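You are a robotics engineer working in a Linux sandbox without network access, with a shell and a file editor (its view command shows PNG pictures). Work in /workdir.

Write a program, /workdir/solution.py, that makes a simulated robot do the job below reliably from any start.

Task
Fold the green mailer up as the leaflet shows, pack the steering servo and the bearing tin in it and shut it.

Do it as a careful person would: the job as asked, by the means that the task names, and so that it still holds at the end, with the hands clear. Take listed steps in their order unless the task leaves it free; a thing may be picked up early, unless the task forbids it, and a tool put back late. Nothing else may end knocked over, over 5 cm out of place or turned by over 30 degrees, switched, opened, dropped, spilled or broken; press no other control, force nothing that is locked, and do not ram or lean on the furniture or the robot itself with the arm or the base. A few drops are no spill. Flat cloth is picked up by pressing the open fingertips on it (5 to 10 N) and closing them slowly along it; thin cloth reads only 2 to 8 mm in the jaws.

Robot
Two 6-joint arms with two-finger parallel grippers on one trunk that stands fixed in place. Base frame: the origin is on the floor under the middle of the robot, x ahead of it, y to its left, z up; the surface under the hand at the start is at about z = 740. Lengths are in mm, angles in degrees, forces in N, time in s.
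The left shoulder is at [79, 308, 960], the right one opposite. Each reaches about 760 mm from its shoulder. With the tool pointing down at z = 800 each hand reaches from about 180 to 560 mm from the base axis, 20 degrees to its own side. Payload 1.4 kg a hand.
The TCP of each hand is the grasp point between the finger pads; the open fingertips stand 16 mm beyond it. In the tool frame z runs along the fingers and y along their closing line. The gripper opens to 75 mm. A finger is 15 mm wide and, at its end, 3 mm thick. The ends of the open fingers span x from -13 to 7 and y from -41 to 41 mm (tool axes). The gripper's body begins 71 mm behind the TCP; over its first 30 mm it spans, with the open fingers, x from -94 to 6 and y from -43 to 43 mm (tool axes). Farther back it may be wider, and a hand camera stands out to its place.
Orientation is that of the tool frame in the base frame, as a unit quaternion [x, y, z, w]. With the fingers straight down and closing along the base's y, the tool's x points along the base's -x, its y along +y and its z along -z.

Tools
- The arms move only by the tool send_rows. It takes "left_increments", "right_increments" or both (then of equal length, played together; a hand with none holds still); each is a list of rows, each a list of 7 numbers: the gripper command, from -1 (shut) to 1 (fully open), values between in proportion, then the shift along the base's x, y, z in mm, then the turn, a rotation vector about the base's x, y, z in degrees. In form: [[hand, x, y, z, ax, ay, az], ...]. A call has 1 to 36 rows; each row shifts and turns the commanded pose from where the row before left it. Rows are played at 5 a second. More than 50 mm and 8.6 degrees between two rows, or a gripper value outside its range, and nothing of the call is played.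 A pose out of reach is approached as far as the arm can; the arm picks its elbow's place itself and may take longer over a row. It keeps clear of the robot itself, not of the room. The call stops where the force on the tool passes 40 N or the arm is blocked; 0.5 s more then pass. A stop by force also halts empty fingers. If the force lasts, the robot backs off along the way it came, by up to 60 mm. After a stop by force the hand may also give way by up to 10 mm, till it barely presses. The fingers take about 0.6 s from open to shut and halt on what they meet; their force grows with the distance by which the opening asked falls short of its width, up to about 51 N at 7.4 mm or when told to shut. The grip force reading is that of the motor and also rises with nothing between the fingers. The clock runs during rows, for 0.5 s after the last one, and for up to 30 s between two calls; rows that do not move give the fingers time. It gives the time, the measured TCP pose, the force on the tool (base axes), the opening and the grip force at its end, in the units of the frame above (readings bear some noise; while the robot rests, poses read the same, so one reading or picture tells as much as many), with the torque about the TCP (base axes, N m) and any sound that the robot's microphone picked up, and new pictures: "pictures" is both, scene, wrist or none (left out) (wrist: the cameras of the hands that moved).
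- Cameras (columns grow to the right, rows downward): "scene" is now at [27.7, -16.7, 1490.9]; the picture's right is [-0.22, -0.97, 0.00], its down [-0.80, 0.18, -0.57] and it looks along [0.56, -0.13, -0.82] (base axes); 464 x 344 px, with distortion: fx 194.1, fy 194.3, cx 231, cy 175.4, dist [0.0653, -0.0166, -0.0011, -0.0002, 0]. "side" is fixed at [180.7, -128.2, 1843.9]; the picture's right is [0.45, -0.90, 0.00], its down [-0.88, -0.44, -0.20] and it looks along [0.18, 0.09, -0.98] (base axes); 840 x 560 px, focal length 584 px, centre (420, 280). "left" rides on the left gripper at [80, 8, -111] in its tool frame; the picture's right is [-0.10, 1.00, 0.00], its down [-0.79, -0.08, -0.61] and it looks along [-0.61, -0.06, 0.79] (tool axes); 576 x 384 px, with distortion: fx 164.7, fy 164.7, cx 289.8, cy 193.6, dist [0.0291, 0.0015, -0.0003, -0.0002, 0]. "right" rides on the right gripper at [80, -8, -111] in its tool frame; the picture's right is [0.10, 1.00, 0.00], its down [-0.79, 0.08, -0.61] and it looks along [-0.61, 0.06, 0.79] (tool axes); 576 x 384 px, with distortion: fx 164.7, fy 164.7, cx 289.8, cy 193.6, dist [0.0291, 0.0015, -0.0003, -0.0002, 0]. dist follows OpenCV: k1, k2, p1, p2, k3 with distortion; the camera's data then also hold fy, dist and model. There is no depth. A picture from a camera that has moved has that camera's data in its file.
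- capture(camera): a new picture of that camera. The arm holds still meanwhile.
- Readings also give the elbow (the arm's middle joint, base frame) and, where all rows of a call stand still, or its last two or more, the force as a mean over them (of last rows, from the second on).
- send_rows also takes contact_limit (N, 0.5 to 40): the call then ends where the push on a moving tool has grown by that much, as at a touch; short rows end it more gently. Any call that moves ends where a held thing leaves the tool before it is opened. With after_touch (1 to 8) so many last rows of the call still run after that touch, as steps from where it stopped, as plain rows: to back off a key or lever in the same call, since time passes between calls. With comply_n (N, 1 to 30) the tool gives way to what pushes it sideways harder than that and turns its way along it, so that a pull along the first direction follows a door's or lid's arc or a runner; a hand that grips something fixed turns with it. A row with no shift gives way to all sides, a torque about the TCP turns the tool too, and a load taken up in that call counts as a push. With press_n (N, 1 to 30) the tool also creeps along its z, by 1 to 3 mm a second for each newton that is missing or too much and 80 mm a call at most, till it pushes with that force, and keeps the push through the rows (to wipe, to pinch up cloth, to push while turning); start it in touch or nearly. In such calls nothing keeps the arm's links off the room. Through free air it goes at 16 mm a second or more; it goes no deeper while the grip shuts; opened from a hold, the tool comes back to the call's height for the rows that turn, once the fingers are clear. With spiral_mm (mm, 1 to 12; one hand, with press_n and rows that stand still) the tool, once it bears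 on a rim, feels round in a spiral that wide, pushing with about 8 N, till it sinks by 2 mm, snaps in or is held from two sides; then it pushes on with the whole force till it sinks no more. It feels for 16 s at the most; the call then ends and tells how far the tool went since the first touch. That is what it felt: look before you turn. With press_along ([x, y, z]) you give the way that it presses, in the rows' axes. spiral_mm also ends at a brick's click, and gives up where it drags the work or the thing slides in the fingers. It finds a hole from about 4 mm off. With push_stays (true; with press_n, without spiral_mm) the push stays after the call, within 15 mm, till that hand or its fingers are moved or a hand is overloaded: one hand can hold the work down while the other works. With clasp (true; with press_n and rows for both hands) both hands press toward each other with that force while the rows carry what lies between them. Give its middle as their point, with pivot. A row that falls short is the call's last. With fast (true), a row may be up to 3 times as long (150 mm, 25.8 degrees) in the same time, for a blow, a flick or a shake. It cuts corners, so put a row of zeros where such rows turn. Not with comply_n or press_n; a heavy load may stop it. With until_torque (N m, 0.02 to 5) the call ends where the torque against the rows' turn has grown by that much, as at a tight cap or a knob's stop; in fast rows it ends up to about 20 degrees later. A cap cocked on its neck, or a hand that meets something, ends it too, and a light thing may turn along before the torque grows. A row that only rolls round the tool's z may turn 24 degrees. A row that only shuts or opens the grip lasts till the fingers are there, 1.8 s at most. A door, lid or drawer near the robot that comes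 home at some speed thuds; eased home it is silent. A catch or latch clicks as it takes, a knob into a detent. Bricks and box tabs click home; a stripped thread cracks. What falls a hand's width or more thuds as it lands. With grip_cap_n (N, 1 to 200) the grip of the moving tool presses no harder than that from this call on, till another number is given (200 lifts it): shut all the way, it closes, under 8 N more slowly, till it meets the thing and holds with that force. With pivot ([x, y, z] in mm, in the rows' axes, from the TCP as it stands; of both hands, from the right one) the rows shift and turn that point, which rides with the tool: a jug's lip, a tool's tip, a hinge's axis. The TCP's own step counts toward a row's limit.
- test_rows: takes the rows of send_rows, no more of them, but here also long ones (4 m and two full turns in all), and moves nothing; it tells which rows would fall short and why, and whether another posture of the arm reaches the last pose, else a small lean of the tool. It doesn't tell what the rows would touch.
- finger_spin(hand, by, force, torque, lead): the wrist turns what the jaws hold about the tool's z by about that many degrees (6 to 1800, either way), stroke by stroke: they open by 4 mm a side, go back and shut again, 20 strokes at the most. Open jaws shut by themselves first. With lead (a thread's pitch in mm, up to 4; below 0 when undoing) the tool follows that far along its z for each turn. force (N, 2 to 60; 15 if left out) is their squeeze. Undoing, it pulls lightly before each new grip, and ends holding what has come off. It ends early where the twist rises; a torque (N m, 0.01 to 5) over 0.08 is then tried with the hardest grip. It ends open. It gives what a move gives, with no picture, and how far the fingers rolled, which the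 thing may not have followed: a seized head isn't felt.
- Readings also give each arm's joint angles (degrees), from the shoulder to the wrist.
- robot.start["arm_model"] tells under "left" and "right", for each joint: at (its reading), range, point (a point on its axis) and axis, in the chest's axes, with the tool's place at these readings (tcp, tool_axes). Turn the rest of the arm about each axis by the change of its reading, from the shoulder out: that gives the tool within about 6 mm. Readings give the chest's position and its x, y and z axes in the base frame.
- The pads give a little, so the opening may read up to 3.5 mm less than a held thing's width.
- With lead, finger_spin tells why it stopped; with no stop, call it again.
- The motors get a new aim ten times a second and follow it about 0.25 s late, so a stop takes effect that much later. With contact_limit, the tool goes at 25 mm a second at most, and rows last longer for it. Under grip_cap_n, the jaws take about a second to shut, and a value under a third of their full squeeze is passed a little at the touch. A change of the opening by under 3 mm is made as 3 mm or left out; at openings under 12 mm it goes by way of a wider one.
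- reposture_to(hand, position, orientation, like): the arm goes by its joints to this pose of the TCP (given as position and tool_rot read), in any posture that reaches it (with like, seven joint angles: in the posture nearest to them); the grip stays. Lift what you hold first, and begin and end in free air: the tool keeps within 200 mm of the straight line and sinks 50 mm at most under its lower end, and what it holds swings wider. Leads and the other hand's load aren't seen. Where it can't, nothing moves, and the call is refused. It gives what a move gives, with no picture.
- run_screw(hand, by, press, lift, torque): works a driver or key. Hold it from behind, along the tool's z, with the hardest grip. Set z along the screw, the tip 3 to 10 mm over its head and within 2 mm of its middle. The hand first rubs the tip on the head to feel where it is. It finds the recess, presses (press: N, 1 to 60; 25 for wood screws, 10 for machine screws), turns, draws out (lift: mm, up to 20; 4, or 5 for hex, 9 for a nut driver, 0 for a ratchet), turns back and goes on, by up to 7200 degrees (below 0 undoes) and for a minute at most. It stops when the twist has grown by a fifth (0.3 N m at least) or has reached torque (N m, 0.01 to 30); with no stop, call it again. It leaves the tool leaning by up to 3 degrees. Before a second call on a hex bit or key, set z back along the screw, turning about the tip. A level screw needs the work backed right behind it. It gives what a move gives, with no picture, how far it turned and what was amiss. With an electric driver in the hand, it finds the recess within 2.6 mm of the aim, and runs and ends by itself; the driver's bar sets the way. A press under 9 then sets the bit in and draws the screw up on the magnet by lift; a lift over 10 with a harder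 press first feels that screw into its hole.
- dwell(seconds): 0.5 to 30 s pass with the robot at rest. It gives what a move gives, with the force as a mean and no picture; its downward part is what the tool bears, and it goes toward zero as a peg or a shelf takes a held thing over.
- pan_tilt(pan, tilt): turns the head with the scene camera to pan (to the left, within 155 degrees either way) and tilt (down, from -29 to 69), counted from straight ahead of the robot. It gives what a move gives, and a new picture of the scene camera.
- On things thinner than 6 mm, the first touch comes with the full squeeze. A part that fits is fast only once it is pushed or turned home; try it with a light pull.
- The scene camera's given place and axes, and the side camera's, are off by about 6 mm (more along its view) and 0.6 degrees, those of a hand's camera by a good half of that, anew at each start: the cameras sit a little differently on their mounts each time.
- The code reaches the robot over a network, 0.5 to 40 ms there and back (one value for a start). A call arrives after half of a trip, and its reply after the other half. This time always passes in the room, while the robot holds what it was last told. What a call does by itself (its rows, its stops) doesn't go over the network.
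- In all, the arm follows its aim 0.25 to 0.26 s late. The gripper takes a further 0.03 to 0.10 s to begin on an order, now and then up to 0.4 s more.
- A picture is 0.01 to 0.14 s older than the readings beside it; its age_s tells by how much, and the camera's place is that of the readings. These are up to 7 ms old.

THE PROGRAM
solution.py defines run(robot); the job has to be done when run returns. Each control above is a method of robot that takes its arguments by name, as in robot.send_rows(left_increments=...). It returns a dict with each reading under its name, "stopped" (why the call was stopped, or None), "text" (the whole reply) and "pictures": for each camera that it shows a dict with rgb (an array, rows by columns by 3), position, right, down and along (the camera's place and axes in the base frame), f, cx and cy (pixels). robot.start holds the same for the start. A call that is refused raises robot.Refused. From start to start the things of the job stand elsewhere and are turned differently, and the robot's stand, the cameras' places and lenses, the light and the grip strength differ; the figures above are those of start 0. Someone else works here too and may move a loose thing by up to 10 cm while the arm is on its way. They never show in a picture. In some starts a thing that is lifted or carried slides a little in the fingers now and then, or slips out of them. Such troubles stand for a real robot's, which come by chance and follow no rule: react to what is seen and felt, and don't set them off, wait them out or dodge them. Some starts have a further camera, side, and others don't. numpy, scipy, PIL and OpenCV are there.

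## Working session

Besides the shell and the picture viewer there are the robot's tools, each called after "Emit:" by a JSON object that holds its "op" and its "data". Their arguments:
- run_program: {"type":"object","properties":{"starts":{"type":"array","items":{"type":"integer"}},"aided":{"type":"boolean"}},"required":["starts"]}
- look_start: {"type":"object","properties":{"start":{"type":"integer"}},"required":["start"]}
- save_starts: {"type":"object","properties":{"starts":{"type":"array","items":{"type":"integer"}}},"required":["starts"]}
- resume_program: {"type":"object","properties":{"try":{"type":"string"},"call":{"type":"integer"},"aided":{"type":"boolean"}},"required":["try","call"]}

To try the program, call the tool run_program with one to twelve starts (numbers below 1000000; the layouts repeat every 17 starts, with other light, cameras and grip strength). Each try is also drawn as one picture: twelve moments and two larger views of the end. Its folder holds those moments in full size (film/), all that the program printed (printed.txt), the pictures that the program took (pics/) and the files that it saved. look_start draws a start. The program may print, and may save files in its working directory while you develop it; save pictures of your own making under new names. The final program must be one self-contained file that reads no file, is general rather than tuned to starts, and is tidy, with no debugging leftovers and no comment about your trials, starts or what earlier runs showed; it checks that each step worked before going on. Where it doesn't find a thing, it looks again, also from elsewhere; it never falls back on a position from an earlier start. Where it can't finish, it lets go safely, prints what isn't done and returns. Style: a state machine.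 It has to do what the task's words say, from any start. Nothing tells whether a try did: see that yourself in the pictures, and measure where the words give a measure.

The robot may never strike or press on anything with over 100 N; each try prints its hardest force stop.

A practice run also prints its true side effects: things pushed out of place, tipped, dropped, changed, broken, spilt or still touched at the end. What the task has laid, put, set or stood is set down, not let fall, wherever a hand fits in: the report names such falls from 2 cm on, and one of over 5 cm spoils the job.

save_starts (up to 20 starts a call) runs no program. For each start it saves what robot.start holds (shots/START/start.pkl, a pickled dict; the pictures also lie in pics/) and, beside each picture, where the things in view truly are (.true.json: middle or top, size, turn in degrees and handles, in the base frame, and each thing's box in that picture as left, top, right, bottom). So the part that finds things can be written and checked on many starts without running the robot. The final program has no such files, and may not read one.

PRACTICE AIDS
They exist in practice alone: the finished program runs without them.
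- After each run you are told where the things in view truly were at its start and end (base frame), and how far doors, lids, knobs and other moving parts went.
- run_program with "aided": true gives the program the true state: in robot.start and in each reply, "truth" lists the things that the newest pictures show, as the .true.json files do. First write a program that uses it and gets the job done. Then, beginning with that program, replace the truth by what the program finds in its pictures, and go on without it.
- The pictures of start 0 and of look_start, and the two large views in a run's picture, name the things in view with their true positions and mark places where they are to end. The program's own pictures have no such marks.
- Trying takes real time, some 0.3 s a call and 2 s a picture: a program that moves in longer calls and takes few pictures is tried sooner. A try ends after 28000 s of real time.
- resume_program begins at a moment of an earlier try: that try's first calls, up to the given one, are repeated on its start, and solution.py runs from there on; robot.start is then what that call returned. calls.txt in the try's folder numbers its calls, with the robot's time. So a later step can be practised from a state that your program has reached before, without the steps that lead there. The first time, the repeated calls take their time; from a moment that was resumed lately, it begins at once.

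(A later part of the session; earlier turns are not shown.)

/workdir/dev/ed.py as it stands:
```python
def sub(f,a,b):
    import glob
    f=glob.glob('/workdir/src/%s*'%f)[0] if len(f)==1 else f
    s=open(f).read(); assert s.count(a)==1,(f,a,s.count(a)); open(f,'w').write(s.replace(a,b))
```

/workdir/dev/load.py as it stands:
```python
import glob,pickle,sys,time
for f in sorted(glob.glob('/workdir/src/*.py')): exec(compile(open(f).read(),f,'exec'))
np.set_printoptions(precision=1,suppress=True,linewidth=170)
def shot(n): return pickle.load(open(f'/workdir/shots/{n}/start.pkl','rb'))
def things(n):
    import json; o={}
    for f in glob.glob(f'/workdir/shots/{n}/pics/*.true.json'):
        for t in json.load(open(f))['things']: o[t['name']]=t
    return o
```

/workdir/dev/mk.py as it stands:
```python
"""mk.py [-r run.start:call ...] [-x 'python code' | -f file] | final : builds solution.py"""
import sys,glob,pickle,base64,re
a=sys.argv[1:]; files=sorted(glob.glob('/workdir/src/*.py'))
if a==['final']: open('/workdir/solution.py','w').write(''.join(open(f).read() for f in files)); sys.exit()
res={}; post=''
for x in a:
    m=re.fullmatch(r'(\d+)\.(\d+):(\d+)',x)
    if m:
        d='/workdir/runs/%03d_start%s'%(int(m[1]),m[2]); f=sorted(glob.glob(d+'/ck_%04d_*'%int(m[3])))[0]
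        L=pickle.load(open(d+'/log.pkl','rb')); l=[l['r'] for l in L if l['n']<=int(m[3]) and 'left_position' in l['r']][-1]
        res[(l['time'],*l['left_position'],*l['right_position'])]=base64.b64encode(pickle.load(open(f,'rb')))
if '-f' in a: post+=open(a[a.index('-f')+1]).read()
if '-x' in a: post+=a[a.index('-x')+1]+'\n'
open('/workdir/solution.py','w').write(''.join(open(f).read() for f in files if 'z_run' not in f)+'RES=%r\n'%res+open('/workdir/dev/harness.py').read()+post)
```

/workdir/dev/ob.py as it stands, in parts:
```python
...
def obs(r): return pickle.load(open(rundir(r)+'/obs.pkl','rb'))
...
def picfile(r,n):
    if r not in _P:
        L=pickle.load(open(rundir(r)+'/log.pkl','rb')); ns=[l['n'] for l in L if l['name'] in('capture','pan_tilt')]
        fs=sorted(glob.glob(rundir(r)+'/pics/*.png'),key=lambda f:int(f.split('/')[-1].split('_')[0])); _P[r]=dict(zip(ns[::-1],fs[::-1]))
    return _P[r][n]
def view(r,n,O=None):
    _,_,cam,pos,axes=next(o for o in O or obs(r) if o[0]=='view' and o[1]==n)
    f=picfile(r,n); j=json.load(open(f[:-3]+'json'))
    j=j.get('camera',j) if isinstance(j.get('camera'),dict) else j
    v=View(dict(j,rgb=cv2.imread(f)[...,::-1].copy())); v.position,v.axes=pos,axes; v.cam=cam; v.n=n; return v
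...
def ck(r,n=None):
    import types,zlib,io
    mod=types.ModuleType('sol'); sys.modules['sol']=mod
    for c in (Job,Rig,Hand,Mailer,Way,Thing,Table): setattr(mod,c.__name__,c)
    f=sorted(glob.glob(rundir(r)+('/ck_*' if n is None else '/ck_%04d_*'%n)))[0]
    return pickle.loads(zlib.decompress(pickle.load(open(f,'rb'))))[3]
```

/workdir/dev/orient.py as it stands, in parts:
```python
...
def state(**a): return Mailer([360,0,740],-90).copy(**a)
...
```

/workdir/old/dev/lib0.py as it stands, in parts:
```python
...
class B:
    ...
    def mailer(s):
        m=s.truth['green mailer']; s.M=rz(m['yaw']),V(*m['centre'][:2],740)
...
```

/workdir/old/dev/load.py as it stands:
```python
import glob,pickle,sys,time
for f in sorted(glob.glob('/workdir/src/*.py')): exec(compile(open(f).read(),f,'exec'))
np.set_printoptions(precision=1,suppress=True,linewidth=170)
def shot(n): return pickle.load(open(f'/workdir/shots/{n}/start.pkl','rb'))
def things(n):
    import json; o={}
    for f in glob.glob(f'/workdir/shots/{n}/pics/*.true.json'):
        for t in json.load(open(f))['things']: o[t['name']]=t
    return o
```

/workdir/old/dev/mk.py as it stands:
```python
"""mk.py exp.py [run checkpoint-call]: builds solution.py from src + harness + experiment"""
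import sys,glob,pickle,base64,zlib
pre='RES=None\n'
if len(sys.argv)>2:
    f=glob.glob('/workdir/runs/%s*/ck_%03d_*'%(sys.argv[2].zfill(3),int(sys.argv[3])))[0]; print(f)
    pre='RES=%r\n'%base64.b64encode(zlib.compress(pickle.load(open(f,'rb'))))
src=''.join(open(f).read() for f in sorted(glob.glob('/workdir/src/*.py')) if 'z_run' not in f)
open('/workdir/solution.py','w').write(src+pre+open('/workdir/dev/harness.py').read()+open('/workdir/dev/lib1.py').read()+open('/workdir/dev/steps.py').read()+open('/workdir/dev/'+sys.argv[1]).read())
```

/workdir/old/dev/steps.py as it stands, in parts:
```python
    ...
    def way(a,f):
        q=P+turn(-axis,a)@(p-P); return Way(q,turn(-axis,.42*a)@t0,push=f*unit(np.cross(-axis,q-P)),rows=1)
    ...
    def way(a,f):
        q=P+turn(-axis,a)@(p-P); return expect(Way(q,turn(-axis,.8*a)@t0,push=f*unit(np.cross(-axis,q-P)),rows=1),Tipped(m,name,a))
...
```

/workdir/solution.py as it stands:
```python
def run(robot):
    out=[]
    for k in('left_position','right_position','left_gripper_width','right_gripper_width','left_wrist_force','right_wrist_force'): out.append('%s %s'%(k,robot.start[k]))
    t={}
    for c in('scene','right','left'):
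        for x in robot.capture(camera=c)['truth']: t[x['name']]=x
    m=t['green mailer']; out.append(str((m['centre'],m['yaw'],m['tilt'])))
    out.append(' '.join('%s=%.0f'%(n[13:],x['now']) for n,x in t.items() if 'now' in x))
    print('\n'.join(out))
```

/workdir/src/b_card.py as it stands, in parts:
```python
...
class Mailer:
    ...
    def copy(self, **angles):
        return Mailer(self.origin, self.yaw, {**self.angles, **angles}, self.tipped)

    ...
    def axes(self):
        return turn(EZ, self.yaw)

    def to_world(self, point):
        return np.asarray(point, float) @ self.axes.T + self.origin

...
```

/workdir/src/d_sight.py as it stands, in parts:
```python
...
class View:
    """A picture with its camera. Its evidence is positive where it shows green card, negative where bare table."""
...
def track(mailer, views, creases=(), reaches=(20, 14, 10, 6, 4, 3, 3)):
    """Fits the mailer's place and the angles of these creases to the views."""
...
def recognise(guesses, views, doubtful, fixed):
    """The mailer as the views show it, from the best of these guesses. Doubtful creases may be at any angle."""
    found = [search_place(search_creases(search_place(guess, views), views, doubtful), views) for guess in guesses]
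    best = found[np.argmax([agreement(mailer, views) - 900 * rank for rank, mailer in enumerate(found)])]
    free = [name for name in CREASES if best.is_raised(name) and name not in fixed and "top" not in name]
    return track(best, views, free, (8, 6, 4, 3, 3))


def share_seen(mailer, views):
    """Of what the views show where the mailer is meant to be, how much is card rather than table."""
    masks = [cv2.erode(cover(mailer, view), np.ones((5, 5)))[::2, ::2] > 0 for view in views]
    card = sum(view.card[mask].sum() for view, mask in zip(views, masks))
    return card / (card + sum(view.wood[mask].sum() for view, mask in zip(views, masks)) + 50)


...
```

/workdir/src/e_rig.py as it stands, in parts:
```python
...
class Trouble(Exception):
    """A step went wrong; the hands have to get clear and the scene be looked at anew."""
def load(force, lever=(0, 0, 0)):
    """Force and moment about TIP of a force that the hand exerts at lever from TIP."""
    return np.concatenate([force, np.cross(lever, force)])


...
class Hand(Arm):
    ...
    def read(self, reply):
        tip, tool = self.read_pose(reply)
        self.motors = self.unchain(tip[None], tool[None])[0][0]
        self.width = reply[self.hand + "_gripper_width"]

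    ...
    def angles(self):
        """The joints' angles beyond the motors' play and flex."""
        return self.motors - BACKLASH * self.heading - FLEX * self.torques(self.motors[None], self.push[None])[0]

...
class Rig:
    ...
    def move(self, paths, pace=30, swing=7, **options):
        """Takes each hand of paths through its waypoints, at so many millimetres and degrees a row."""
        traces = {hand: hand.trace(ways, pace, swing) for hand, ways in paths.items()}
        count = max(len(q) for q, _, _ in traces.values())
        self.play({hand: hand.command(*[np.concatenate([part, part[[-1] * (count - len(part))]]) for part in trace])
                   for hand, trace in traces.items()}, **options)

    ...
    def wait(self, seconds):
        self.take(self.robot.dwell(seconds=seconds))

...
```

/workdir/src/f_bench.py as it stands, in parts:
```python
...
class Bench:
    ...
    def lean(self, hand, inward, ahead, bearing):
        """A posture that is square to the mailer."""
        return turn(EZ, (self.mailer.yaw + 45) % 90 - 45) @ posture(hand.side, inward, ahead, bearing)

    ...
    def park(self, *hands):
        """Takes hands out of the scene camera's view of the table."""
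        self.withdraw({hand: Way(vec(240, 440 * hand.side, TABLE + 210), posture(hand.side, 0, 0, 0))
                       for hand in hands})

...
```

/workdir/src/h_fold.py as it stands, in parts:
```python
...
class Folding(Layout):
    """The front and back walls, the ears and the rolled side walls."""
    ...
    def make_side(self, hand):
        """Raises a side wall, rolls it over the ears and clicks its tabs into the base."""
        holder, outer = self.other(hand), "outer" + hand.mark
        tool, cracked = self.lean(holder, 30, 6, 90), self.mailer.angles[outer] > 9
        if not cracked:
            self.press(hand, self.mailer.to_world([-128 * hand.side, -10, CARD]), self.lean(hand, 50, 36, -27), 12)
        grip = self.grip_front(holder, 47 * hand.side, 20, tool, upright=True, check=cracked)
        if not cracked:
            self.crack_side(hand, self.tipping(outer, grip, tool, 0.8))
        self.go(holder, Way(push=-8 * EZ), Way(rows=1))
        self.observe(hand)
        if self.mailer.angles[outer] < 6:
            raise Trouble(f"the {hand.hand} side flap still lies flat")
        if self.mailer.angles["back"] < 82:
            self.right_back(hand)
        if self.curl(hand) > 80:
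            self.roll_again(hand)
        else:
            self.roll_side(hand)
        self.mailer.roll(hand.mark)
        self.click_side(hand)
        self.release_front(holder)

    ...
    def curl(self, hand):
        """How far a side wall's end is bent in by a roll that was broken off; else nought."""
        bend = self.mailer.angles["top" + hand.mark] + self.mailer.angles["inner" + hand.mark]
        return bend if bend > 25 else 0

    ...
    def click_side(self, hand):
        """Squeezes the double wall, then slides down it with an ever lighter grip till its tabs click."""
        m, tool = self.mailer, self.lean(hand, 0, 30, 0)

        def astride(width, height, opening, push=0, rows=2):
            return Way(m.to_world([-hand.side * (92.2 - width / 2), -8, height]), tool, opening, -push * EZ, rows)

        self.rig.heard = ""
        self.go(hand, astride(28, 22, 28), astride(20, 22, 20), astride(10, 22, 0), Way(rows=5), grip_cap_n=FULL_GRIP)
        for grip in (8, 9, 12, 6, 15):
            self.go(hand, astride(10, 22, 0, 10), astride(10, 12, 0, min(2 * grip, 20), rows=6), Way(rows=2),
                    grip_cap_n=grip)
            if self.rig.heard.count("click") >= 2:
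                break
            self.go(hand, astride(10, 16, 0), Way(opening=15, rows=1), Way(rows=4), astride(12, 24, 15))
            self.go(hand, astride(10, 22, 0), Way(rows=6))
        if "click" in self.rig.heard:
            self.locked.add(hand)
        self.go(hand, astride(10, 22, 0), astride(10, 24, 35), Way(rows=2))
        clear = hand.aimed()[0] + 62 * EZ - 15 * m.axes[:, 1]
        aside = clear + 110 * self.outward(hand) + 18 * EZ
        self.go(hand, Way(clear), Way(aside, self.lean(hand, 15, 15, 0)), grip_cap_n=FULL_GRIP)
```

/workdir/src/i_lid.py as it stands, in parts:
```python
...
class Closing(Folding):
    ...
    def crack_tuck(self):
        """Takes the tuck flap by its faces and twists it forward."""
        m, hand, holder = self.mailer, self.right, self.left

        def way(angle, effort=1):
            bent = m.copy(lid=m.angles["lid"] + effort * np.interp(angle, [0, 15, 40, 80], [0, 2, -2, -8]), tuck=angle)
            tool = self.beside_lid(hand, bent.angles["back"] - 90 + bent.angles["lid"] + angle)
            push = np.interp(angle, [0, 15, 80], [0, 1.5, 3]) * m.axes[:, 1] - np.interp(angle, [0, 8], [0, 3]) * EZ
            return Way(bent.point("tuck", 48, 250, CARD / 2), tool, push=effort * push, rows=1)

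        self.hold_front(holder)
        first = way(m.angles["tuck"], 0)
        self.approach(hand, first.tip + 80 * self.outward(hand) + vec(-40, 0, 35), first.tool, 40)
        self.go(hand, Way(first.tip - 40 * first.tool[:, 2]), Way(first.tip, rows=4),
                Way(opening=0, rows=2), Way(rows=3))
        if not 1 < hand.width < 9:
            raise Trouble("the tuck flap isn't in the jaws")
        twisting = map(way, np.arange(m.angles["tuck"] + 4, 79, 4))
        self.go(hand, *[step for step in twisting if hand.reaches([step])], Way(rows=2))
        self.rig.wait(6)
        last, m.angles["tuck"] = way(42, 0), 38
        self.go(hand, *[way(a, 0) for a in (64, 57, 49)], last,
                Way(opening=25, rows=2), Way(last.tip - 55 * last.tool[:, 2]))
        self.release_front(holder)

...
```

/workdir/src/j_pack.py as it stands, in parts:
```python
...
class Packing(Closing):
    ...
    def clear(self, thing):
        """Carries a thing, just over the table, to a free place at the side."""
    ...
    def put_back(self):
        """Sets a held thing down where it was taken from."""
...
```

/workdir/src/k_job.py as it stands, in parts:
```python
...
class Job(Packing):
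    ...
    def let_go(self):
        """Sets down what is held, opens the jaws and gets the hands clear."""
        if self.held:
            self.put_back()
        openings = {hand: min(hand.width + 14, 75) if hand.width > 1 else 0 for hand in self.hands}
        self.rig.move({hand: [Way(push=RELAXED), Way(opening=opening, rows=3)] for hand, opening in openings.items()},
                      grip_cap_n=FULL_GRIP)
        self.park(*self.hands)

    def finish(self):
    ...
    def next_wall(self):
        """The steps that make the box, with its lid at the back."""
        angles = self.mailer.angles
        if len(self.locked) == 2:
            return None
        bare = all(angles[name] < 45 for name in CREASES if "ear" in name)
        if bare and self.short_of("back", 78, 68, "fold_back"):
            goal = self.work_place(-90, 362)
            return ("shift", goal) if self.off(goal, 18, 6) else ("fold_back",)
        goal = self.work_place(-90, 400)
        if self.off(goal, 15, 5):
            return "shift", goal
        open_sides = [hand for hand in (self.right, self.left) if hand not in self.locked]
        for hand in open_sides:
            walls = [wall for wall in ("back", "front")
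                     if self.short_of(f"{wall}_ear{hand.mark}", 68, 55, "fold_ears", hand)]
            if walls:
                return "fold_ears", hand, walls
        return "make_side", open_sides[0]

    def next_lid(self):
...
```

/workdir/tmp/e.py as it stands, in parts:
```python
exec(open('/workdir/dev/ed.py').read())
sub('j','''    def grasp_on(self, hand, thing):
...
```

```bash
cd /workdir; cat dev/ob.py | head -40; cat dev/reobs.py | head -30; cat runs/129_start6001/pics/269_right.json; sed -n '/^def recognise/,/^def /p' src/d_sight.py; sed -n '/^class View/,/def white/p' src/d_sight.py
```

```text
exec(open('/workdir/dev/load.py').read())
import json
def rundir(r):
    a=str(r).split('.'); return glob.glob('/workdir/runs/%s_%s'%(a[0].zfill(3),'start'+a[1] if a[1:] else '*'))[0]
def obs(r): return pickle.load(open(rundir(r)+'/obs.pkl','rb'))
def base(r):
    L=pickle.load(open(rundir(r)+'/log.pkl','rb')); return L[0]['n']
_P={}
def picfile(r,n):
    if r not in _P:
        L=pickle.load(open(rundir(r)+'/log.pkl','rb')); ns=[l['n'] for l in L if l['name'] in('capture','pan_tilt')]
        fs=sorted(glob.glob(rundir(r)+'/pics/*.png'),key=lambda f:int(f.split('/')[-1].split('_')[0])); _P[r]=dict(zip(ns[::-1],fs[::-1]))
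    return _P[r][n]
def view(r,n,O=None):
    _,_,cam,pos,axes=next(o for o in O or obs(r) if o[0]=='view' and o[1]==n)
    f=picfile(r,n); j=json.load(open(f[:-3]+'json'))
    j=j.get('camera',j) if isinstance(j.get('camera'),dict) else j
    v=View(dict(j,rgb=cv2.imread(f)[...,::-1].copy())); v.position,v.axes=pos,axes; v.cam=cam; v.n=n; return v
def draw(v,*ms,s=1.5,ev=False):
    im=(255*(v.rgb[...,::-1]/255)**.75).astype('uint8') if not ev else cv2.cvtColor(((v.evidence+1)*127).astype('uint8'),cv2.COLOR_GRAY2BGR)
    im=cv2.resize(im,None,fx=s,fy=s,interpolation=cv2.INTER_CUBIC)
    for m,c in zip(ms,[(0,0,255),(255,0,255),(0,255,255)]):
        for o in m.outlines(): cv2.polylines(im,[np.round(((v.project(o)+.5)*s-.5)*8).astype(np.int32)],True,c,1,cv2.LINE_AA,3)
    cv2.putText(im,str(v.n),(4,16),0,.55,(0,0,255),2); return im
def sheet(ims,n=2,f='/workdir/tmp/a.png'):
    H=max(i.shape[0] for i in ims); W=max(i.shape[1] for i in ims)
    ims=[np.pad(i,((0,H-i.shape[0]),(0,W-i.shape[1]),(0,0))) for i in ims]; ims+=[0*ims[0]]*(-len(ims)%n)
    cv2.imwrite(f,np.vstack([np.hstack(ims[i:i+n]) for i in range(0,len(ims),n)]))
def truth_of(T,gauge):
    exec(open('/workdir/dev/harness.py').read().split('class _U')[0],globals()); t=Tap.__new__(Tap); t.__dict__['truth']=T; m=t.true_mailer()
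    return Mailer(gauge[0]+gauge[2]+turn(EZ,gauge[1])@(m.origin-gauge[2]),m.yaw+gauge[1],m.angles)
def ck(r,n=None):
    import types,zlib,io
    mod=types.ModuleType('sol'); sys.modules['sol']=mod
    for c in (Job,Rig,Hand,Mailer,Way,Thing,Table): setattr(mod,c.__name__,c)
    f=sorted(glob.glob(rundir(r)+('/ck_*' if n is None else '/ck_%04d_*'%n)))[0]
    return pickle.loads(zlib.decompress(pickle.load(open(f,'rb'))))[3]
"""reobs.py run [n..]: replays observe/confirm calls"""
exec(open('/workdir/dev/ob.py').read())
r=sys.argv[1]; O=obs(r); want=list(map(int,sys.argv[2:])); ims=[]
def ab(c): return c.replace('front_ear','fe').replace('back_ear','be').replace('outer','o').replace('inner','i').replace('wing','w').replace('top','t')
for o in O:
    if want and o[1] not in want: continue
    if o[0]=='confirm':
        v=view(r,o[1],O); m=Mailer(*o[2]); f=search_place(m,[v]); print(o[1],'confirm',f.origin-m.origin,'%.1f gain %.0f of %.0f'%(f.yaw-m.yaw,agreement(f,[v])-agreement(m,[v]),agreement(m,[v]))); ims.append(draw(v,m,f,s=1))
    if o[0]=='observe':
        vs=[view(r,n,O) for n in range(o[1]-o[2]+1,o[1]+1)]; t0=time.process_time(); f=recognise([Mailer(*g) for g in o[3]],vs,*o[6]); dt=time.process_time()-t0
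        t=truth_of(o[4],o[5]) if 'green mailer' in o[4] else Mailer(*o[3][0])
        print(o[1],'observe %.1fs share %.3f'%(dt,share_seen(f,vs)),f.origin-t.origin,'%.1f'%wrap(f.yaw-t.yaw),'score-truth %.0f'%(agreement(f,vs)-agreement(t,vs)),' '.join('%s=%.0f(%+.0f)'%(ab(c),t.angles[c],f.angles[c]-t.angles[c]) for c in CREASES if abs(f.angles[c]-t.angles[c])>3))
        ims+=[draw(v,f,s=1.24 if v.cam=='scene' else 1) for v in vs]
if want: sheet(ims,3)
{"position": [363.0, -345.6, 926.6], "right": [-0.7688, 0.5979, 0.2272], "down": [0.3403, 0.0816, 0.9368], "along": [0.5416, 0.7973, -0.2662], "f": 164.7, "cx": 289.8, "cy": 193.6, "fy": 164.7, "dist": [0.0291, 0.0015, -0.0003, -0.0002, 0], "model": "radial", "age_s": 0.088}def recognise(guesses, views, doubtful, fixed):
    """The mailer as the views show it, from the best of these guesses. Doubtful creases may be at any angle."""
    found = [search_place(search_creases(search_place(guess, views), views, doubtful), views) for guess in guesses]
    best = found[np.argmax([agreement(mailer, views) - 900 * rank for rank, mailer in enumerate(found)])]
    free = [name for name in CREASES if best.is_raised(name) and name not in fixed and "top" not in name]
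    return track(best, views, free, (8, 6, 4, 3, 3))


def share_seen(mailer, views):
class View:
    """A picture with its camera. Its evidence is positive where it shows green card, negative where bare table."""

    def __init__(self, picture, balance=(1, 1, 1)):
        self.position = np.array(picture["position"], float)
        self.axes = Rotation.from_matrix(np.transpose([picture[k] for k in ("right", "down", "along")])).as_matrix()
        self.focal = vec(picture["f"], picture.get("fy", picture["f"]))
        self.centre = vec(picture["cx"], picture["cy"])
        self.dist = np.array(picture.get("dist", np.zeros(5)), float)
        self.rgb = np.float32(picture["rgb"] * vec(*balance))
        self.size = vec(*self.rgb.shape[1::-1])
        red, green, blue = cv2.split(cv2.GaussianBlur(self.rgb, (0, 0), 0.8))
        total = red + green + blue + 25
        self.red = self.rgb[..., 0].copy()
        self.green, self.warm = (green - np.maximum(red, blue)) / total, (red - blue) / total
        exposure = green / np.float32(min(balance[0], 1))
        tint = self.warm / washed(exposure)
        woody = self.on_table((self.green < 0.01) & (tint > 0.06) & (total > 200))
        wood = self.on_table(np.dstack([tint, green]))[woody]
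        wood_tint, wood_light = np.median(wood, 0) if len(wood) else (0.13, 170)
        self.pallor = wood_tint * washed(cv2.blur(exposure, (25, 25))) - self.warm
        self.light = green / wood_light  # this and pallor are against the table's wood
        self.card = self.green > 0.025
        self.wood = (abs(self.green + 0.055) < 0.065) & (tint > wood_tint - 0.045) & (self.light > 0.35)
        self.evidence = np.select([self.card, self.wood, self.light > 0.45], [1, -1, -0.5], 0).astype(np.float32)

    def on_table(self, image):
        """The image's values at places all over the middle of the table."""
        spots = level_grid((320, 580), (-500, 500), TABLE, 10)
        columns, rows = self.project(spots[self.shows(spots)]).astype(int).T
        return image[rows, columns]

    def white_balance(self):
```

```bash
cd /workdir; cat > tmp/t30.py <<'E'
exec(open('/workdir/dev/ob.py').read())
r='130.6001'; O=obs(r); job=ck(r,247); bal=job.rig.balances
def mk(run,n,cam,ref):
    f='/workdir/runs/%s/pics/%03d_%s.png'%(run,n,cam); j=json.load(open(f[:-3]+'json')); v=View(dict(j,rgb=cv2.imread(f)[...,::-1].copy()),bal[cam])
    c=view(r,ref,O); raw=View(dict(json.load(open(picfile(r,ref)[:-3]+'json')),rgb=c.rgb))
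    v.position=v.position+c.position-raw.position; v.axes=c.axes@raw.axes.T@v.axes
    return v
for n,ref,g in((267,247,dict(front=84,back=80,lid=5)),(284,260,dict(front=84,back=78,lid=4)),(312,291,None),(339,319,None),(397,319,'c'),(414,319,'c'),(456,319,'c'),(500,319,'c')):
    vs=[mk('129_start6001',n+k,cam,ref-2+k) for k,cam in enumerate(('scene','left','right'))]
    m=ck(r,ref).mailer
    if g=='c': m=m.copy(outerR=45,topR=37,innerR=71,back=80,front=84)
    elif g: m=m.copy(**g)
    m=m.copy(lid=2); f=recognise([m],vs,['back','front','lid'],[])
    f=track(f,vs,['back','front','lid'],(6,4,3,3))
    print(n,f.origin.round(),'%.1f'%f.yaw,'%.3f'%share_seen(f,vs),' '.join('%s=%.1f'%(c,a) for c,a in f.angles.items() if abs(a)>2 and 'ear' not in c))
E
python3 tmp/t30.py
```

```text
267 [356.   0. 740.] -89.2 0.981 front=84.9 back=82.7
284 [395.   1. 740.] -89.4 0.982 front=85.6 back=80.3
312 [397.   1. 740.] -89.5 0.985 front=76.7 back=73.3
339 [397.   1. 740.] -89.4 0.987 front=74.8 back=71.0
397 [411. -24. 740.] -87.4 0.977 front=77.1 back=79.8 outerR=47.3 topR=37.0 innerR=93.1
414 [391.   2. 740.] -89.7 0.977 front=85.4 back=77.7 outerR=50.4 topR=37.0 innerR=86.7
456 [394.   2. 740.] -87.8 0.975 front=85.0 back=79.9 outerR=50.1 topR=37.0 innerR=76.4
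500 [397.  -0. 740.] -86.2 0.978 front=88.1 back=80.2 outerR=50.4 topR=37.0 innerR=74.6
```

```bash
cd /workdir; sed -n '/def shift/,/^class/p' src/g_flat.py; grep -n "grip_front\|release_front\|hold_front" src/*.py; sed -n '/def put_back/,/^$/p' src/*.py
```

```text
    def shift(self, goal):
        """Moves the mailer by its upright front wall."""
        m = self.mailer
        by, way = wrap(goal.yaw - m.yaw), goal.origin - m.origin
        hand = self.lid_side() if abs(m.axes[1, 1]) > 0.4 else self.left if m.origin[1] > -20 else self.right
        tool = self.over_front(hand, 12)
        grip = m.to_own(self.grip_front(hand, 22 * hand.side, 18, tool, opening=30, cap=25))
        shares = np.linspace(0, 1, int(max(abs(by) / 4, norm(way) / 12)) + 3)
        poses = [m.moved(*share * way[:2], share * by) for share in shares]
        self.go(hand, *[Way(pose.to_world(grip), pose.axes @ m.axes.T @ tool, rows=1) for pose in poses], Way(rows=2))
        self.rig.settle([hand], 3)
        self.mailer = poses[-1]
        self.release_front(hand)

    def over_front(self, hand, slope):
        """Tool axes that straddle the front wall, the fingers sloping away from the shoulder."""
        along = toward(self.mailer.axes[:, 0], self.mailer.origin - hand.points[0])
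        return frame(along * np.tan(np.radians(slope)) - EZ, -along)


src/f_bench.py:165:    def grip_front(self, hand, x, depth, tool, opening=40, upright=False, cap=FULL_GRIP, check=True):
src/f_bench.py:182:    def release_front(self, hand):
src/g_flat.py:134:        grip = m.to_own(self.grip_front(hand, 22 * hand.side, 18, tool, opening=30, cap=25))
src/g_flat.py:140:        self.release_front(hand)
src/h_fold.py:63:        grip = self.grip_front(hand, -24 * np.sign(m.axes[0, 0]), 26, tool, check=False)
src/h_fold.py:154:        grip = self.grip_front(holder, 47 * hand.side, 20, tool, upright=True, check=cracked)
src/h_fold.py:169:        self.release_front(holder)
src/i_lid.py:21:    def hold_front(self, hand):
src/i_lid.py:23:        self.grip_front(hand, -53 * hand.side, 20, self.lean(hand, 27, 0, 90), opening=25)
src/i_lid.py:38:            self.hold_front(holder)
src/i_lid.py:51:            self.release_front(holder)
src/i_lid.py:69:        self.hold_front(holder)
src/i_lid.py:82:        self.release_front(holder)
    def put_back(self):
        """Sets a held thing down where it was taken from."""
        hand, _, grasp = self.held
        tip, _ = hand.aimed()
        self.carry(Way(vec(*tip[:2], TABLE + 92)), Way(vec(*grasp.tip[:2], TABLE + 92)),
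                   Way(grasp.tip + 20 * EZ, grasp.tool))
        self.set_down(grasp.tip)
```

```bash
cd /workdir; python3 - <<'E'
exec(open('/workdir/dev/ed.py').read())
sub('f','''        if not 1 < hand.width < 9:
            raise Trouble("the front wall isn't in the jaws")
        return held
''','''        self.check_front(hand)
        return held

    def check_front(self, hand):
        if not 1 < hand.width < 9:
            raise Trouble("the front wall isn't in the jaws")
''')
sub('h','''        self.rig.wait(6)
        self.go(tipper, *[way(a, 0) for a in np.linspace(43, 24, 5)])
''','''        self.rig.wait(6)
        self.check_front(tipper)
        self.go(tipper, *[way(a, 0) for a in np.linspace(43, 24, 5)])
''')
sub('h','''            self.right_back(hand)
        if self.curl''','''            self.right_back(hand)
        self.check_front(holder)
        if self.curl''')
sub('h','''        for grip in (8, 9, 12, 6, 15):
''','''        if hand.width < 5:
            raise Trouble(f"the {hand.hand} side wall isn't in the jaws")
        for grip in (8, 9, 12, 6, 15):
''')
sub('k','''        return "make_side", open_sides[0]
''','''        # A side that hasn't locked waits for the other, which then holds the walls upright for it.
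        return "make_side", min(open_sides, key=lambda hand: self.tries["make_side", hand] if self.curl(hand) else 0)
''')
sub('k','''        """Sets down what is held, opens the jaws and gets the hands clear."""
        if self.held:
            self.put_back()
        openings = {hand: min(hand.width + 14, 75) if hand.width > 1 else 0 for hand in self.hands}
        self.rig.move({hand: [Way(push=RELAXED), Way(opening=opening, rows=3)] for hand, opening in openings.items()},
                      grip_cap_n=FULL_GRIP)
        self.park(*self.hands)
''','''        """Sets down what is held and gets the hands clear. One that grips a wall keeps the box down till the last."""
        if self.held:
            self.put_back()
        holders = [hand for hand in self.hands if 1 < hand.width < 5]
        try:
            self.leave([hand for hand in self.hands if hand not in holders])
        finally:
            self.leave(holders)

    def leave(self, hands):
        """Opens the jaws of these hands off what they grip, and parks them."""
        if hands:
            self.rig.move({hand: [Way(push=RELAXED), Way(opening=min(hand.width + 14, 75) * (hand.width > 1), rows=3)]
                           for hand in hands}, grip_cap_n=FULL_GRIP)
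            self.park(*hands)
''')
E
cat > tmp/x.py <<'E'
TRACE=('make_side','roll_side','click_side','right_back','roll_again')
STOP=lambda job: len(job.locked)==2 and job.state[0]!='inspect' or job.tries[('make_side',job.right)]>2 and job.state[0]=='make_side'
_rb=Folding.right_back
def right_back(self,hand):
    if self.tries[('make_side',hand)]>1 or hand is self.left: return _rb(self,hand)
    self.mailer.angles["back"] = 86
Folding.right_back=right_back
E
python3 dev/mk.py 130.6001:319 -f tmp/x.py
```

```text
(no output)
```

Emit:
{"op": "resume_program", "data": {"try": "130_start6001", "call": 319, "aided": true}}

```text
start 6001: the program ran to its end; ended at 1066 s after 267 calls; force stops 0; side effects: none; picture: runs/135_start6001/film.png
truly, at the start (base frame, mm): green mailer middle [383.0, -140.0, 741.0], turned -120.0 degrees; steering servo middle [473.0, 240.0, 750.0], turned -125.0 degrees; green mailer inside top [386.0, -142.0, 743.0], turned -120.0 degrees; bearing tin middle [466.0, -376.0, 748.0], turned -86.0 degrees; green mailer right outer wall middle [323.0, -244.0, 741.0], turned to -0.0 degrees (shut 90.0, open 0.0); green mailer right wall top middle [306.0, -273.0, 741.0], turned to 0.0 degrees (shut 90.0, open 0.0); green mailer right inner wall middle [290.0, -301.0, 741.0], turned to 0.0 degrees (shut 90.0, open 0.0); green mailer right front ear middle [256.0, -195.0, 741.0], turned to -0.0 degrees (shut 90.0, open 0.0); green mailer right back ear middle [399.0, -277.0, 741.0], turned to 0.0 degrees (shut 90.0, open 0.0); green mailer front wall middle [310.0, -98.0, 741.0], turned to 0.0 degrees (shut 90.0, open 0.0); green mailer back wall middle [455.0, -182.0, 741.0], turned to -0.0 degrees (shut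 90.0, open 0.0); green mailer right lid wing middle [476.0, -310.0, 741.0], turned to 0.0 degrees (shut 90.0, open 0.0); green mailer lid middle [526.0, -222.0, 741.0], turned to -0.0 degrees (shut 90.0, open 0.0); green mailer left outer wall middle [443.0, -35.0, 741.0], turned to -0.0 degrees (shut 90.0, open 0.0); green mailer left front ear middle [367.0, -3.0, 741.0], turned to -0.0 degrees (shut 90.0, open 0.0); green mailer left back ear middle [509.0, -84.0, 741.0], turned to 0.0 degrees (shut 90.0, open 0.0)
truly, at the end (base frame, mm): green mailer middle [405.0, -2.0, 741.0], turned -87.0 degrees; steering servo middle [406.0, 438.0, 750.0], turned -178.0 degrees; green mailer inside top [409.0, -2.0, 743.0], turned -87.0 degrees; bearing tin middle [408.0, -433.0, 748.0], turned -146.0 degrees; green mailer right lid wing middle [462.0, -100.0, 853.0], turned to 0.1 degrees (shut 90.0, open 0.0); green mailer right wall top middle [413.0, -129.0, 791.0], turned to 42.8 degrees (shut 90.0, open 0.0); green mailer left lid wing middle [450.0, 102.0, 853.0], turned to 1.2 degrees (shut 90.0, open 0.0); green mailer right inner wall middle [411.0, -100.0, 801.0], turned to 72.0 degrees (shut 90.0, open 0.0); green mailer left wall top middle [400.0, 85.0, 801.0], turned to 82.7 degrees (shut 90.0, open 0.0); green mailer right outer wall middle [412.0, -111.0, 765.0], turned to 51.8 degrees (shut 90.0, open 0.0); green mailer right back ear middle [442.0, -89.0, 770.0], turned to 85.4 degrees (shut 90.0, open 0.0); green mailer left outer wall middle [400.0, 89.0, 771.0], turned to 89.6 degrees (shut 90.0, open 0.0); green mailer left front ear middle [369.0, 83.0, 770.0], turned to 89.5 degrees (shut 90.0, open 0.0); green mailer left inner wall middle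 [400.0, 82.0, 772.0], turned to 96.5 degrees (shut 90.0, open 0.0); green mailer left back ear middle [431.0, 87.0, 770.0], turned to 89.5 degrees (shut 90.0, open 0.0); green mailer right front ear middle [379.0, -93.0, 770.0], turned to 86.1 degrees (shut 90.0, open 0.0)
truly, parts that move: green mailer right outer wall turns from 90 (shut) to 0 (open) degrees: -0 at the start, -0 to 90.5 on the way, 51.8 at the end; green mailer right wall top turns from 90 (shut) to 0 (open) degrees: 0 at the start, 0 to 76.1 on the way, 42.8 at the end; green mailer right inner wall turns from 90 (shut) to 0 (open) degrees: 0 at the start, -0.1 to 124.5 on the way, 72 at the end; green mailer right front ear turns from 90 (shut) to 0 (open) degrees: -0 at the start, -0 to 90.5 on the way, 86.1 at the end; green mailer right back ear turns from 90 (shut) to 0 (open) degrees: 0 at the start, 0 to 98.1 on the way, 85.4 at the end; green mailer front wall turns from 90 (shut) to 0 (open) degrees: 0 at the start, 0 to 91.5 on the way, 88.2 at the end; green mailer back wall turns from 90 (shut) to 0 (open) degrees: -0 at the start, -0 to 88.7 on the way, 88.5 at the end; green mailer right lid wing turns from 90 (shut) to 0 (open) degrees: 0 at the start, 0 to 0.1 on the way, 0.1 at the end
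586 END make_side
```

```bash
cd /workdir; cut -c1-150 runs/135_start6001/log.txt | sed -E 's/ r\([^)]*\)//; s/^ +/ /' | grep -v -E "click_side:1[67]|roll_side:[56]"
```

```text
319 make_side right
 337 make_side:9  L(-46,-57,41) e(1,-2,1) F(0,-2,11) w2 front=85 oR=20 (397,3) -88 t0
 (394,3) -88 e(2,2) -0.6 
 347 roll_side:8  R(119,-10,87) e(-1,-1,1) F(1,3,-1) w65 oR=87 tR=6 iR=5 feR=89 beR=88 (397,3) -88 t0
 349 roll_side:8  R(75,-9,57) e(-0,-4,-0) F(2,-3,3) w71 oR=90 tR=61 iR=17 beR=98 (397,3) -88 t0
 351 roll_side:8  R(72,-9,41) e(-1,-3,-2) F(1,-2,2) w61 iR=54 (397,3) -88 t0
 353 roll_side:8  R(78,-8,30) e(-3,1,8) F(2,-3,7) w34 tR=47 iR=98 beR=91 (397,3) -88 t0
 355 click_side:8  R(88,-6,29) e(1,2,7) F(-0,1,2) w9 back=74 tR=53 iR=124 (398,3) -88 t0
 357 click_side:12  R(80,-3,16) e(-8,5,4) F(0,-3,22) w23 tR=49 iR=114 beR=89 (398,3) -88 t0
 363 click_side:12  R(81,-9,6) e(-7,-1,-6) F(-1,1,15) w22 front=85 tR=51 (396,2) -89 t0
 369 click_side:12  R(92,-15,6) e(5,-7,-6) F(-0,-2,23) w9 tR=59 iR=120 (394,-2) -90 t4
 375 click_side:12  R(90,-10,15) e(3,-2,3) F(1,-2,18) w9 back=81 tR=60 (395,-1) -89 t1
 381 click_side:12  R(91,-11,6) e(4,-3,-6) F(-1,-0,22) w9 tR=61 (396,-1) -89 t0
 387 click_side:20  R(87,-9,23) e(-1,-1,-1) F(-1,1,-3) w35 front=86 oR=89 tR=49 iR=107 (396,-1) -89 t0
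 389 click_side:23  R(202,-13,106) e(5,10,2) F(1,-4,-0) w35 oR=52 tR=32 iR=72 feR=86 (396,-1) -89 t0
 (392,-4) -89 e(0,-1) 0.1  tR=32(+49) iR=72(+13) beR=83(+11)
394 make_side left
 410 make_side:9  R(40,-54,56) e(-7,1,16) F(3,-2,24) w2 back=84 oL=19 (398,-9) -90 t0
 (395,-11) -89 e(1,-1) 0.5  tR=32(+49) iR=72(+8) beR=84(+16)
 416 right_back:9  L(-106,50,114) e(-3,2,-2) F(-2,6,-0) w0 front=88 lid=9 beR=87 wL=3 (399,-8) -90 t2
 418 right_back:11  L(-196,81,115) e(-3,2,2) F(2,-6,1) w0 front=86 beR=84 wL=2 (399,-8) -90 t0
 425 roll_side:8  L(-120,-8,90) e(0,1,4) F(-2,1,1) w65 oL=86 tL=6 iL=5 feL=89 beL=89 (399,-8) -90 t0
 427 roll_side:8  L(-74,-9,57) e(1,-3,0) F(-2,-3,4) w71 oL=90 tL=64 iL=13 (399,-8) -90 t0
 429 roll_side:8  L(-73,-11,41) e(1,-5,-3) F(-2,-3,2) w60 tL=79 iL=34 (399,-7) -90 t0
 431 roll_side:8  L(-78,-8,27) e(3,-0,5) F(-2,-2,3) w36 tL=89 iL=57 (400,-7) -90 t0
 433 click_side:8  L(-89,-7,27) e(-2,1,5) F(2,2,0) w8 tL=69 iL=111 (400,-8) -90 t0
 434 heard click, click
 435 click_side:12  L(-87,-7,7) e(-0,1,-5) F(1,0,15) w9 back=87 tL=85 iL=96 (400,-8) -90 t0
 437 click_side:20  L(-89,-10,22) e(-2,-2,-2) F(-1,0,-3) w35 (400,-7) -90 t1
 439 click_side:23  L(-203,-21,101) e(-6,2,-3) F(-1,-4,-0) w35 lid=8 (400,-7) -90 t1
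 (389,-12) -91 e(-0,-0) -0.7  oR=41(-1) tR=31(+50) iR=71(-7)
444 shift 
 (401,-1) -91 e(1,2) 0.1  front=90(-1) tR=31(+50) iR=71(-21)
463 make_side right
 474 make_side:9  L(-49,-57,39) e(-2,-2,-2) F(-3,-2,8) w2 tL=83 (404,0) -89 t4
 (397,-1) -89 e(-2,1) -0.5 TILT4 tR=31(+50) iR=71(-52)
 480 roll_again:5  R(64,-14,46) e(2,-3,-1) F(7,-4,3) w72 oR=90 feR=90 beR=90 (404,-1) -89 t3
 482 roll_again:6  R(71,-12,36) e(1,-5,-3) F(4,-2,0) w46 tR=40 iR=89 (404,0) -89 t4
 484 roll_again:7  R(79,-10,26) e(2,-2,3) F(0,0,3) w27 tR=48 iR=109 (404,0) -89 t3
 486 click_side:8  R(88,-9,25) e(1,-1,3) F(-3,3,-0) w8 tR=58 iR=122 (405,0) -89 t3
 488 click_side:12  R(86,-8,7) e(-2,0,-5) F(-1,1,15) w9 front=86 tR=64 iR=115 (405,-1) -89 t0
 494 click_side:12  R(85,-11,6) e(-2,-3,-6) F(-0,2,17) w9 tR=64 iR=116 (405,-1) -89 t0
 500 click_side:12  R(87,-13,5) e(-0,-4,-7) F(-1,1,19) w9 tR=69 iR=111 (405,-1) -89 t0
 506 click_side:12  R(86,-10,20) e(-1,-2,8) F(1,-3,22) w8 tR=60 (405,-1) -89 t1
 512 click_side:12  R(87,-10,9) e(-0,-2,-3) F(0,-0,22) w9 tR=63 iR=117 (405,-1) -89 t0
 518 click_side:20  R(87,-10,25) e(0,-1,1) F(-2,3,-2) w35 oR=88 tR=54 iR=106 (405,-2) -89 t2
 520 click_side:23  R(202,-16,106) e(5,8,2) F(1,-4,0) w35 front=88 tR=37 iR=72 (405,-2) -88 t3
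 (401,-3) -89 e(0,1) 0.1  oR=52(-3) tR=37(+44) iR=72(+28) feR=86(+3) beR=85(-1)
525 make_side right
 535 make_side:9  L(-49,-57,40) e(-2,-1,-0) F(-2,-0,9) w2 (406,-1) -87 t3
 (400,-0) -87 e(-2,2) -0.6 TILT3 tR=37(+44) iR=72(+28)
 541 roll_again:5  R(65,-14,48) e(3,-3,1) F(7,-5,4) w73 oR=90 feR=90 beR=90 (406,-1) -87 t3
 543 roll_again:6  R(72,-12,36) e(2,-5,-3) F(4,-3,0) w46 tR=44 iR=86 (406,0) -87 t4
 545 roll_again:7  R(80,-10,25) e(3,-2,3) F(2,-2,3) w27 tR=52 iR=105 (406,0) -87 t3
 547 click_side:8  R(90,-9,24) e(2,-1,2) F(-3,2,0) w8 tR=59 iR=121 (406,0) -87 t3
 549 click_side:12  R(87,-8,8) e(-0,0,-4) F(-1,-1,15) w9 front=86 tR=71 iR=109 (406,-1) -87 t0
 555 click_side:12  R(87,-12,5) e(-0,-3,-6) F(-2,0,18) w9 front=86 tR=72 iR=108 (407,-1) -87 t0
 561 click_side:12  R(88,-13,4) e(1,-5,-8) F(-1,0,20) w9 front=86 tR=75 iR=105 (407,-1) -87 t0
 567 click_side:12  R(88,-9,18) e(0,-1,6) F(2,-3,21) w9 front=86 (407,-1) -87 t0
 573 click_side:12  R(89,-11,7) e(1,-3,-5) F(-0,-0,20) w9 front=86 tR=76 iR=104 (407,-2) -87 t0
 579 click_side:20  R(86,-8,24) e(-1,0,0) F(-1,0,-2) w35 oR=88 tR=58 iR=100 (407,-2) -87 t2
 581 click_side:23  R(202,-13,105) e(5,10,1) F(2,-4,0) w35 oR=52 tR=43 iR=72 (407,-2) -87 t3
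 (401,-5) -87 e(1,-1) 0.1  tR=43(+38) iR=72(+11) feR=86(+3) beR=85(+1)
586 END make_side
```

```bash
cd /workdir
head -2 runs/135_start6001/calls.txt; tail -1 runs/135_start6001/calls.txt; ls runs/135_start6001/ck*
cat > tmp/x.py <<'E'
TRACE=('click_side',)
STOP=lambda job: job.state[0]!='make_side'
def click_side(self, hand):
    m, tool = self.mailer, self.lean(hand, 0, 30, 0)
    def astride(width, height, opening, push=0, rows=2):
        return Way(m.to_world([-hand.side * (92.2 - width / 2), -8, height]), tool, opening, -push * EZ, rows)
    self.rig.heard = ""
    self.rig.move({hand:[astride(28, 22, 28), astride(20, 22, 20), astride(10, 22, 0), Way(rows=5)]}, grip_cap_n=FULL_GRIP)
    for grip in (8, 9, 12, 12, 12, 13, 13, 14, 14, 15):
        self.go(hand, astride(10, 22, 0, 10), astride(10, 12, 0, min(2 * grip, 21), rows=6), Way(rows=2), grip_cap_n=grip)
        if self.rig.heard.count("click") >= 2: break
        self.rig.move({hand:[Way(push=-8*EZ,rows=3)]}); self.rig.wait(10)
        self.rig.move({hand:[astride(10, 16, 0), Way(opening=15, rows=1), Way(rows=4), astride(12, 24, 15)]})
        self.rig.move({hand:[astride(10, 22, 0), Way(rows=6)]})
Folding.click_side=click_side
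E
python3 dev/mk.py 135.6001:463 -f tmp/x.py
```

```text
1 3.2 s send_rows
2 4.3 s pan_tilt
586 1066.3 s capture
runs/135_start6001/ck_0319_make_side.pkl
runs/135_start6001/ck_0390_inspect.pkl
runs/135_start6001/ck_0394_make_side.pkl
runs/135_start6001/ck_0440_inspect.pkl
runs/135_start6001/ck_0444_shift.pkl
runs/135_start6001/ck_0459_inspect.pkl
runs/135_start6001/ck_0463_make_side.pkl
runs/135_start6001/ck_0521_inspect.pkl
runs/135_start6001/ck_0525_make_side.pkl
runs/135_start6001/ck_0582_inspect.pkl
runs/135_start6001/ck_0586_end.pkl
```

```bash
cd /workdir; ls; cat tmp/x.py; diff -r src old/src_129 | head -200
```

```text
dev
old
pics
runs
shots
solution.py
src
start0
tmp
TRACE=('click_side',)
STOP=lambda job: job.state[0]!='make_side'
def click_side(self, hand):
    m, tool = self.mailer, self.lean(hand, 0, 30, 0)
    def astride(width, height, opening, push=0, rows=2):
        return Way(m.to_world([-hand.side * (92.2 - width / 2), -8, height]), tool, opening, -push * EZ, rows)
    self.rig.heard = ""
    self.rig.move({hand:[astride(28, 22, 28), astride(20, 22, 20), astride(10, 22, 0), Way(rows=5)]}, grip_cap_n=FULL_GRIP)
    for grip in (8, 9, 12, 12, 12, 13, 13, 14, 14, 15):
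        self.go(hand, astride(10, 22, 0, 10), astride(10, 12, 0, min(2 * grip, 21), rows=6), Way(rows=2), grip_cap_n=grip)
        if self.rig.heard.count("click") >= 2: break
        self.rig.move({hand:[Way(push=-8*EZ,rows=3)]}); self.rig.wait(10)
        self.rig.move({hand:[astride(10, 16, 0), Way(opening=15, rows=1), Way(rows=4), astride(12, 24, 15)]})
        self.rig.move({hand:[astride(10, 22, 0), Way(rows=6)]})
Folding.click_side=click_side
diff -r src/f_bench.py old/src_129/f_bench.py
178,181d177
<         self.check_front(hand)
<         return held
< 
<     def check_front(self, hand):
183a180
>         return held
diff -r src/h_fold.py old/src_129/h_fold.py
163d162
<         self.check_front(holder)
184d182
<         self.check_front(tipper)
254,255d251
<         if hand.width < 5:
<             raise Trouble(f"the {hand.hand} side wall isn't in the jaws")
diff -r src/k_job.py old/src_129/k_job.py
38c38
<         """Sets down what is held and gets the hands clear. One that grips a wall keeps the box down till the last."""
---
>         """Sets down what is held, opens the jaws and gets the hands clear."""
41,52c41,44
<         holders = [hand for hand in self.hands if 1 < hand.width < 5]
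<         try:
<             self.leave([hand for hand in self.hands if hand not in holders])
<         finally:
<             self.leave(holders)
< 
<     def leave(self, hands):
<         """Opens the jaws of these hands off what they grip, and parks them."""
<         if hands:
<             self.rig.move({hand: [Way(push=RELAXED), Way(opening=min(hand.width + 14, 75) * (hand.width > 1), rows=3)]
<                            for hand in hands}, grip_cap_n=FULL_GRIP)
<             self.park(*hands)
---
>         openings = {hand: min(hand.width + 14, 75) if hand.width > 1 else 0 for hand in self.hands}
>         self.rig.move({hand: [Way(push=RELAXED), Way(opening=opening, rows=3)] for hand, opening in openings.items()},
>                       grip_cap_n=FULL_GRIP)
>         self.park(*self.hands)
137,138c129
<         # A side that hasn't locked waits for the other, which then holds the walls upright for it.
<         return "make_side", min(open_sides, key=lambda hand: self.tries["make_side", hand] if self.curl(hand) else 0)
---
>         return "make_side", open_sides[0]
```

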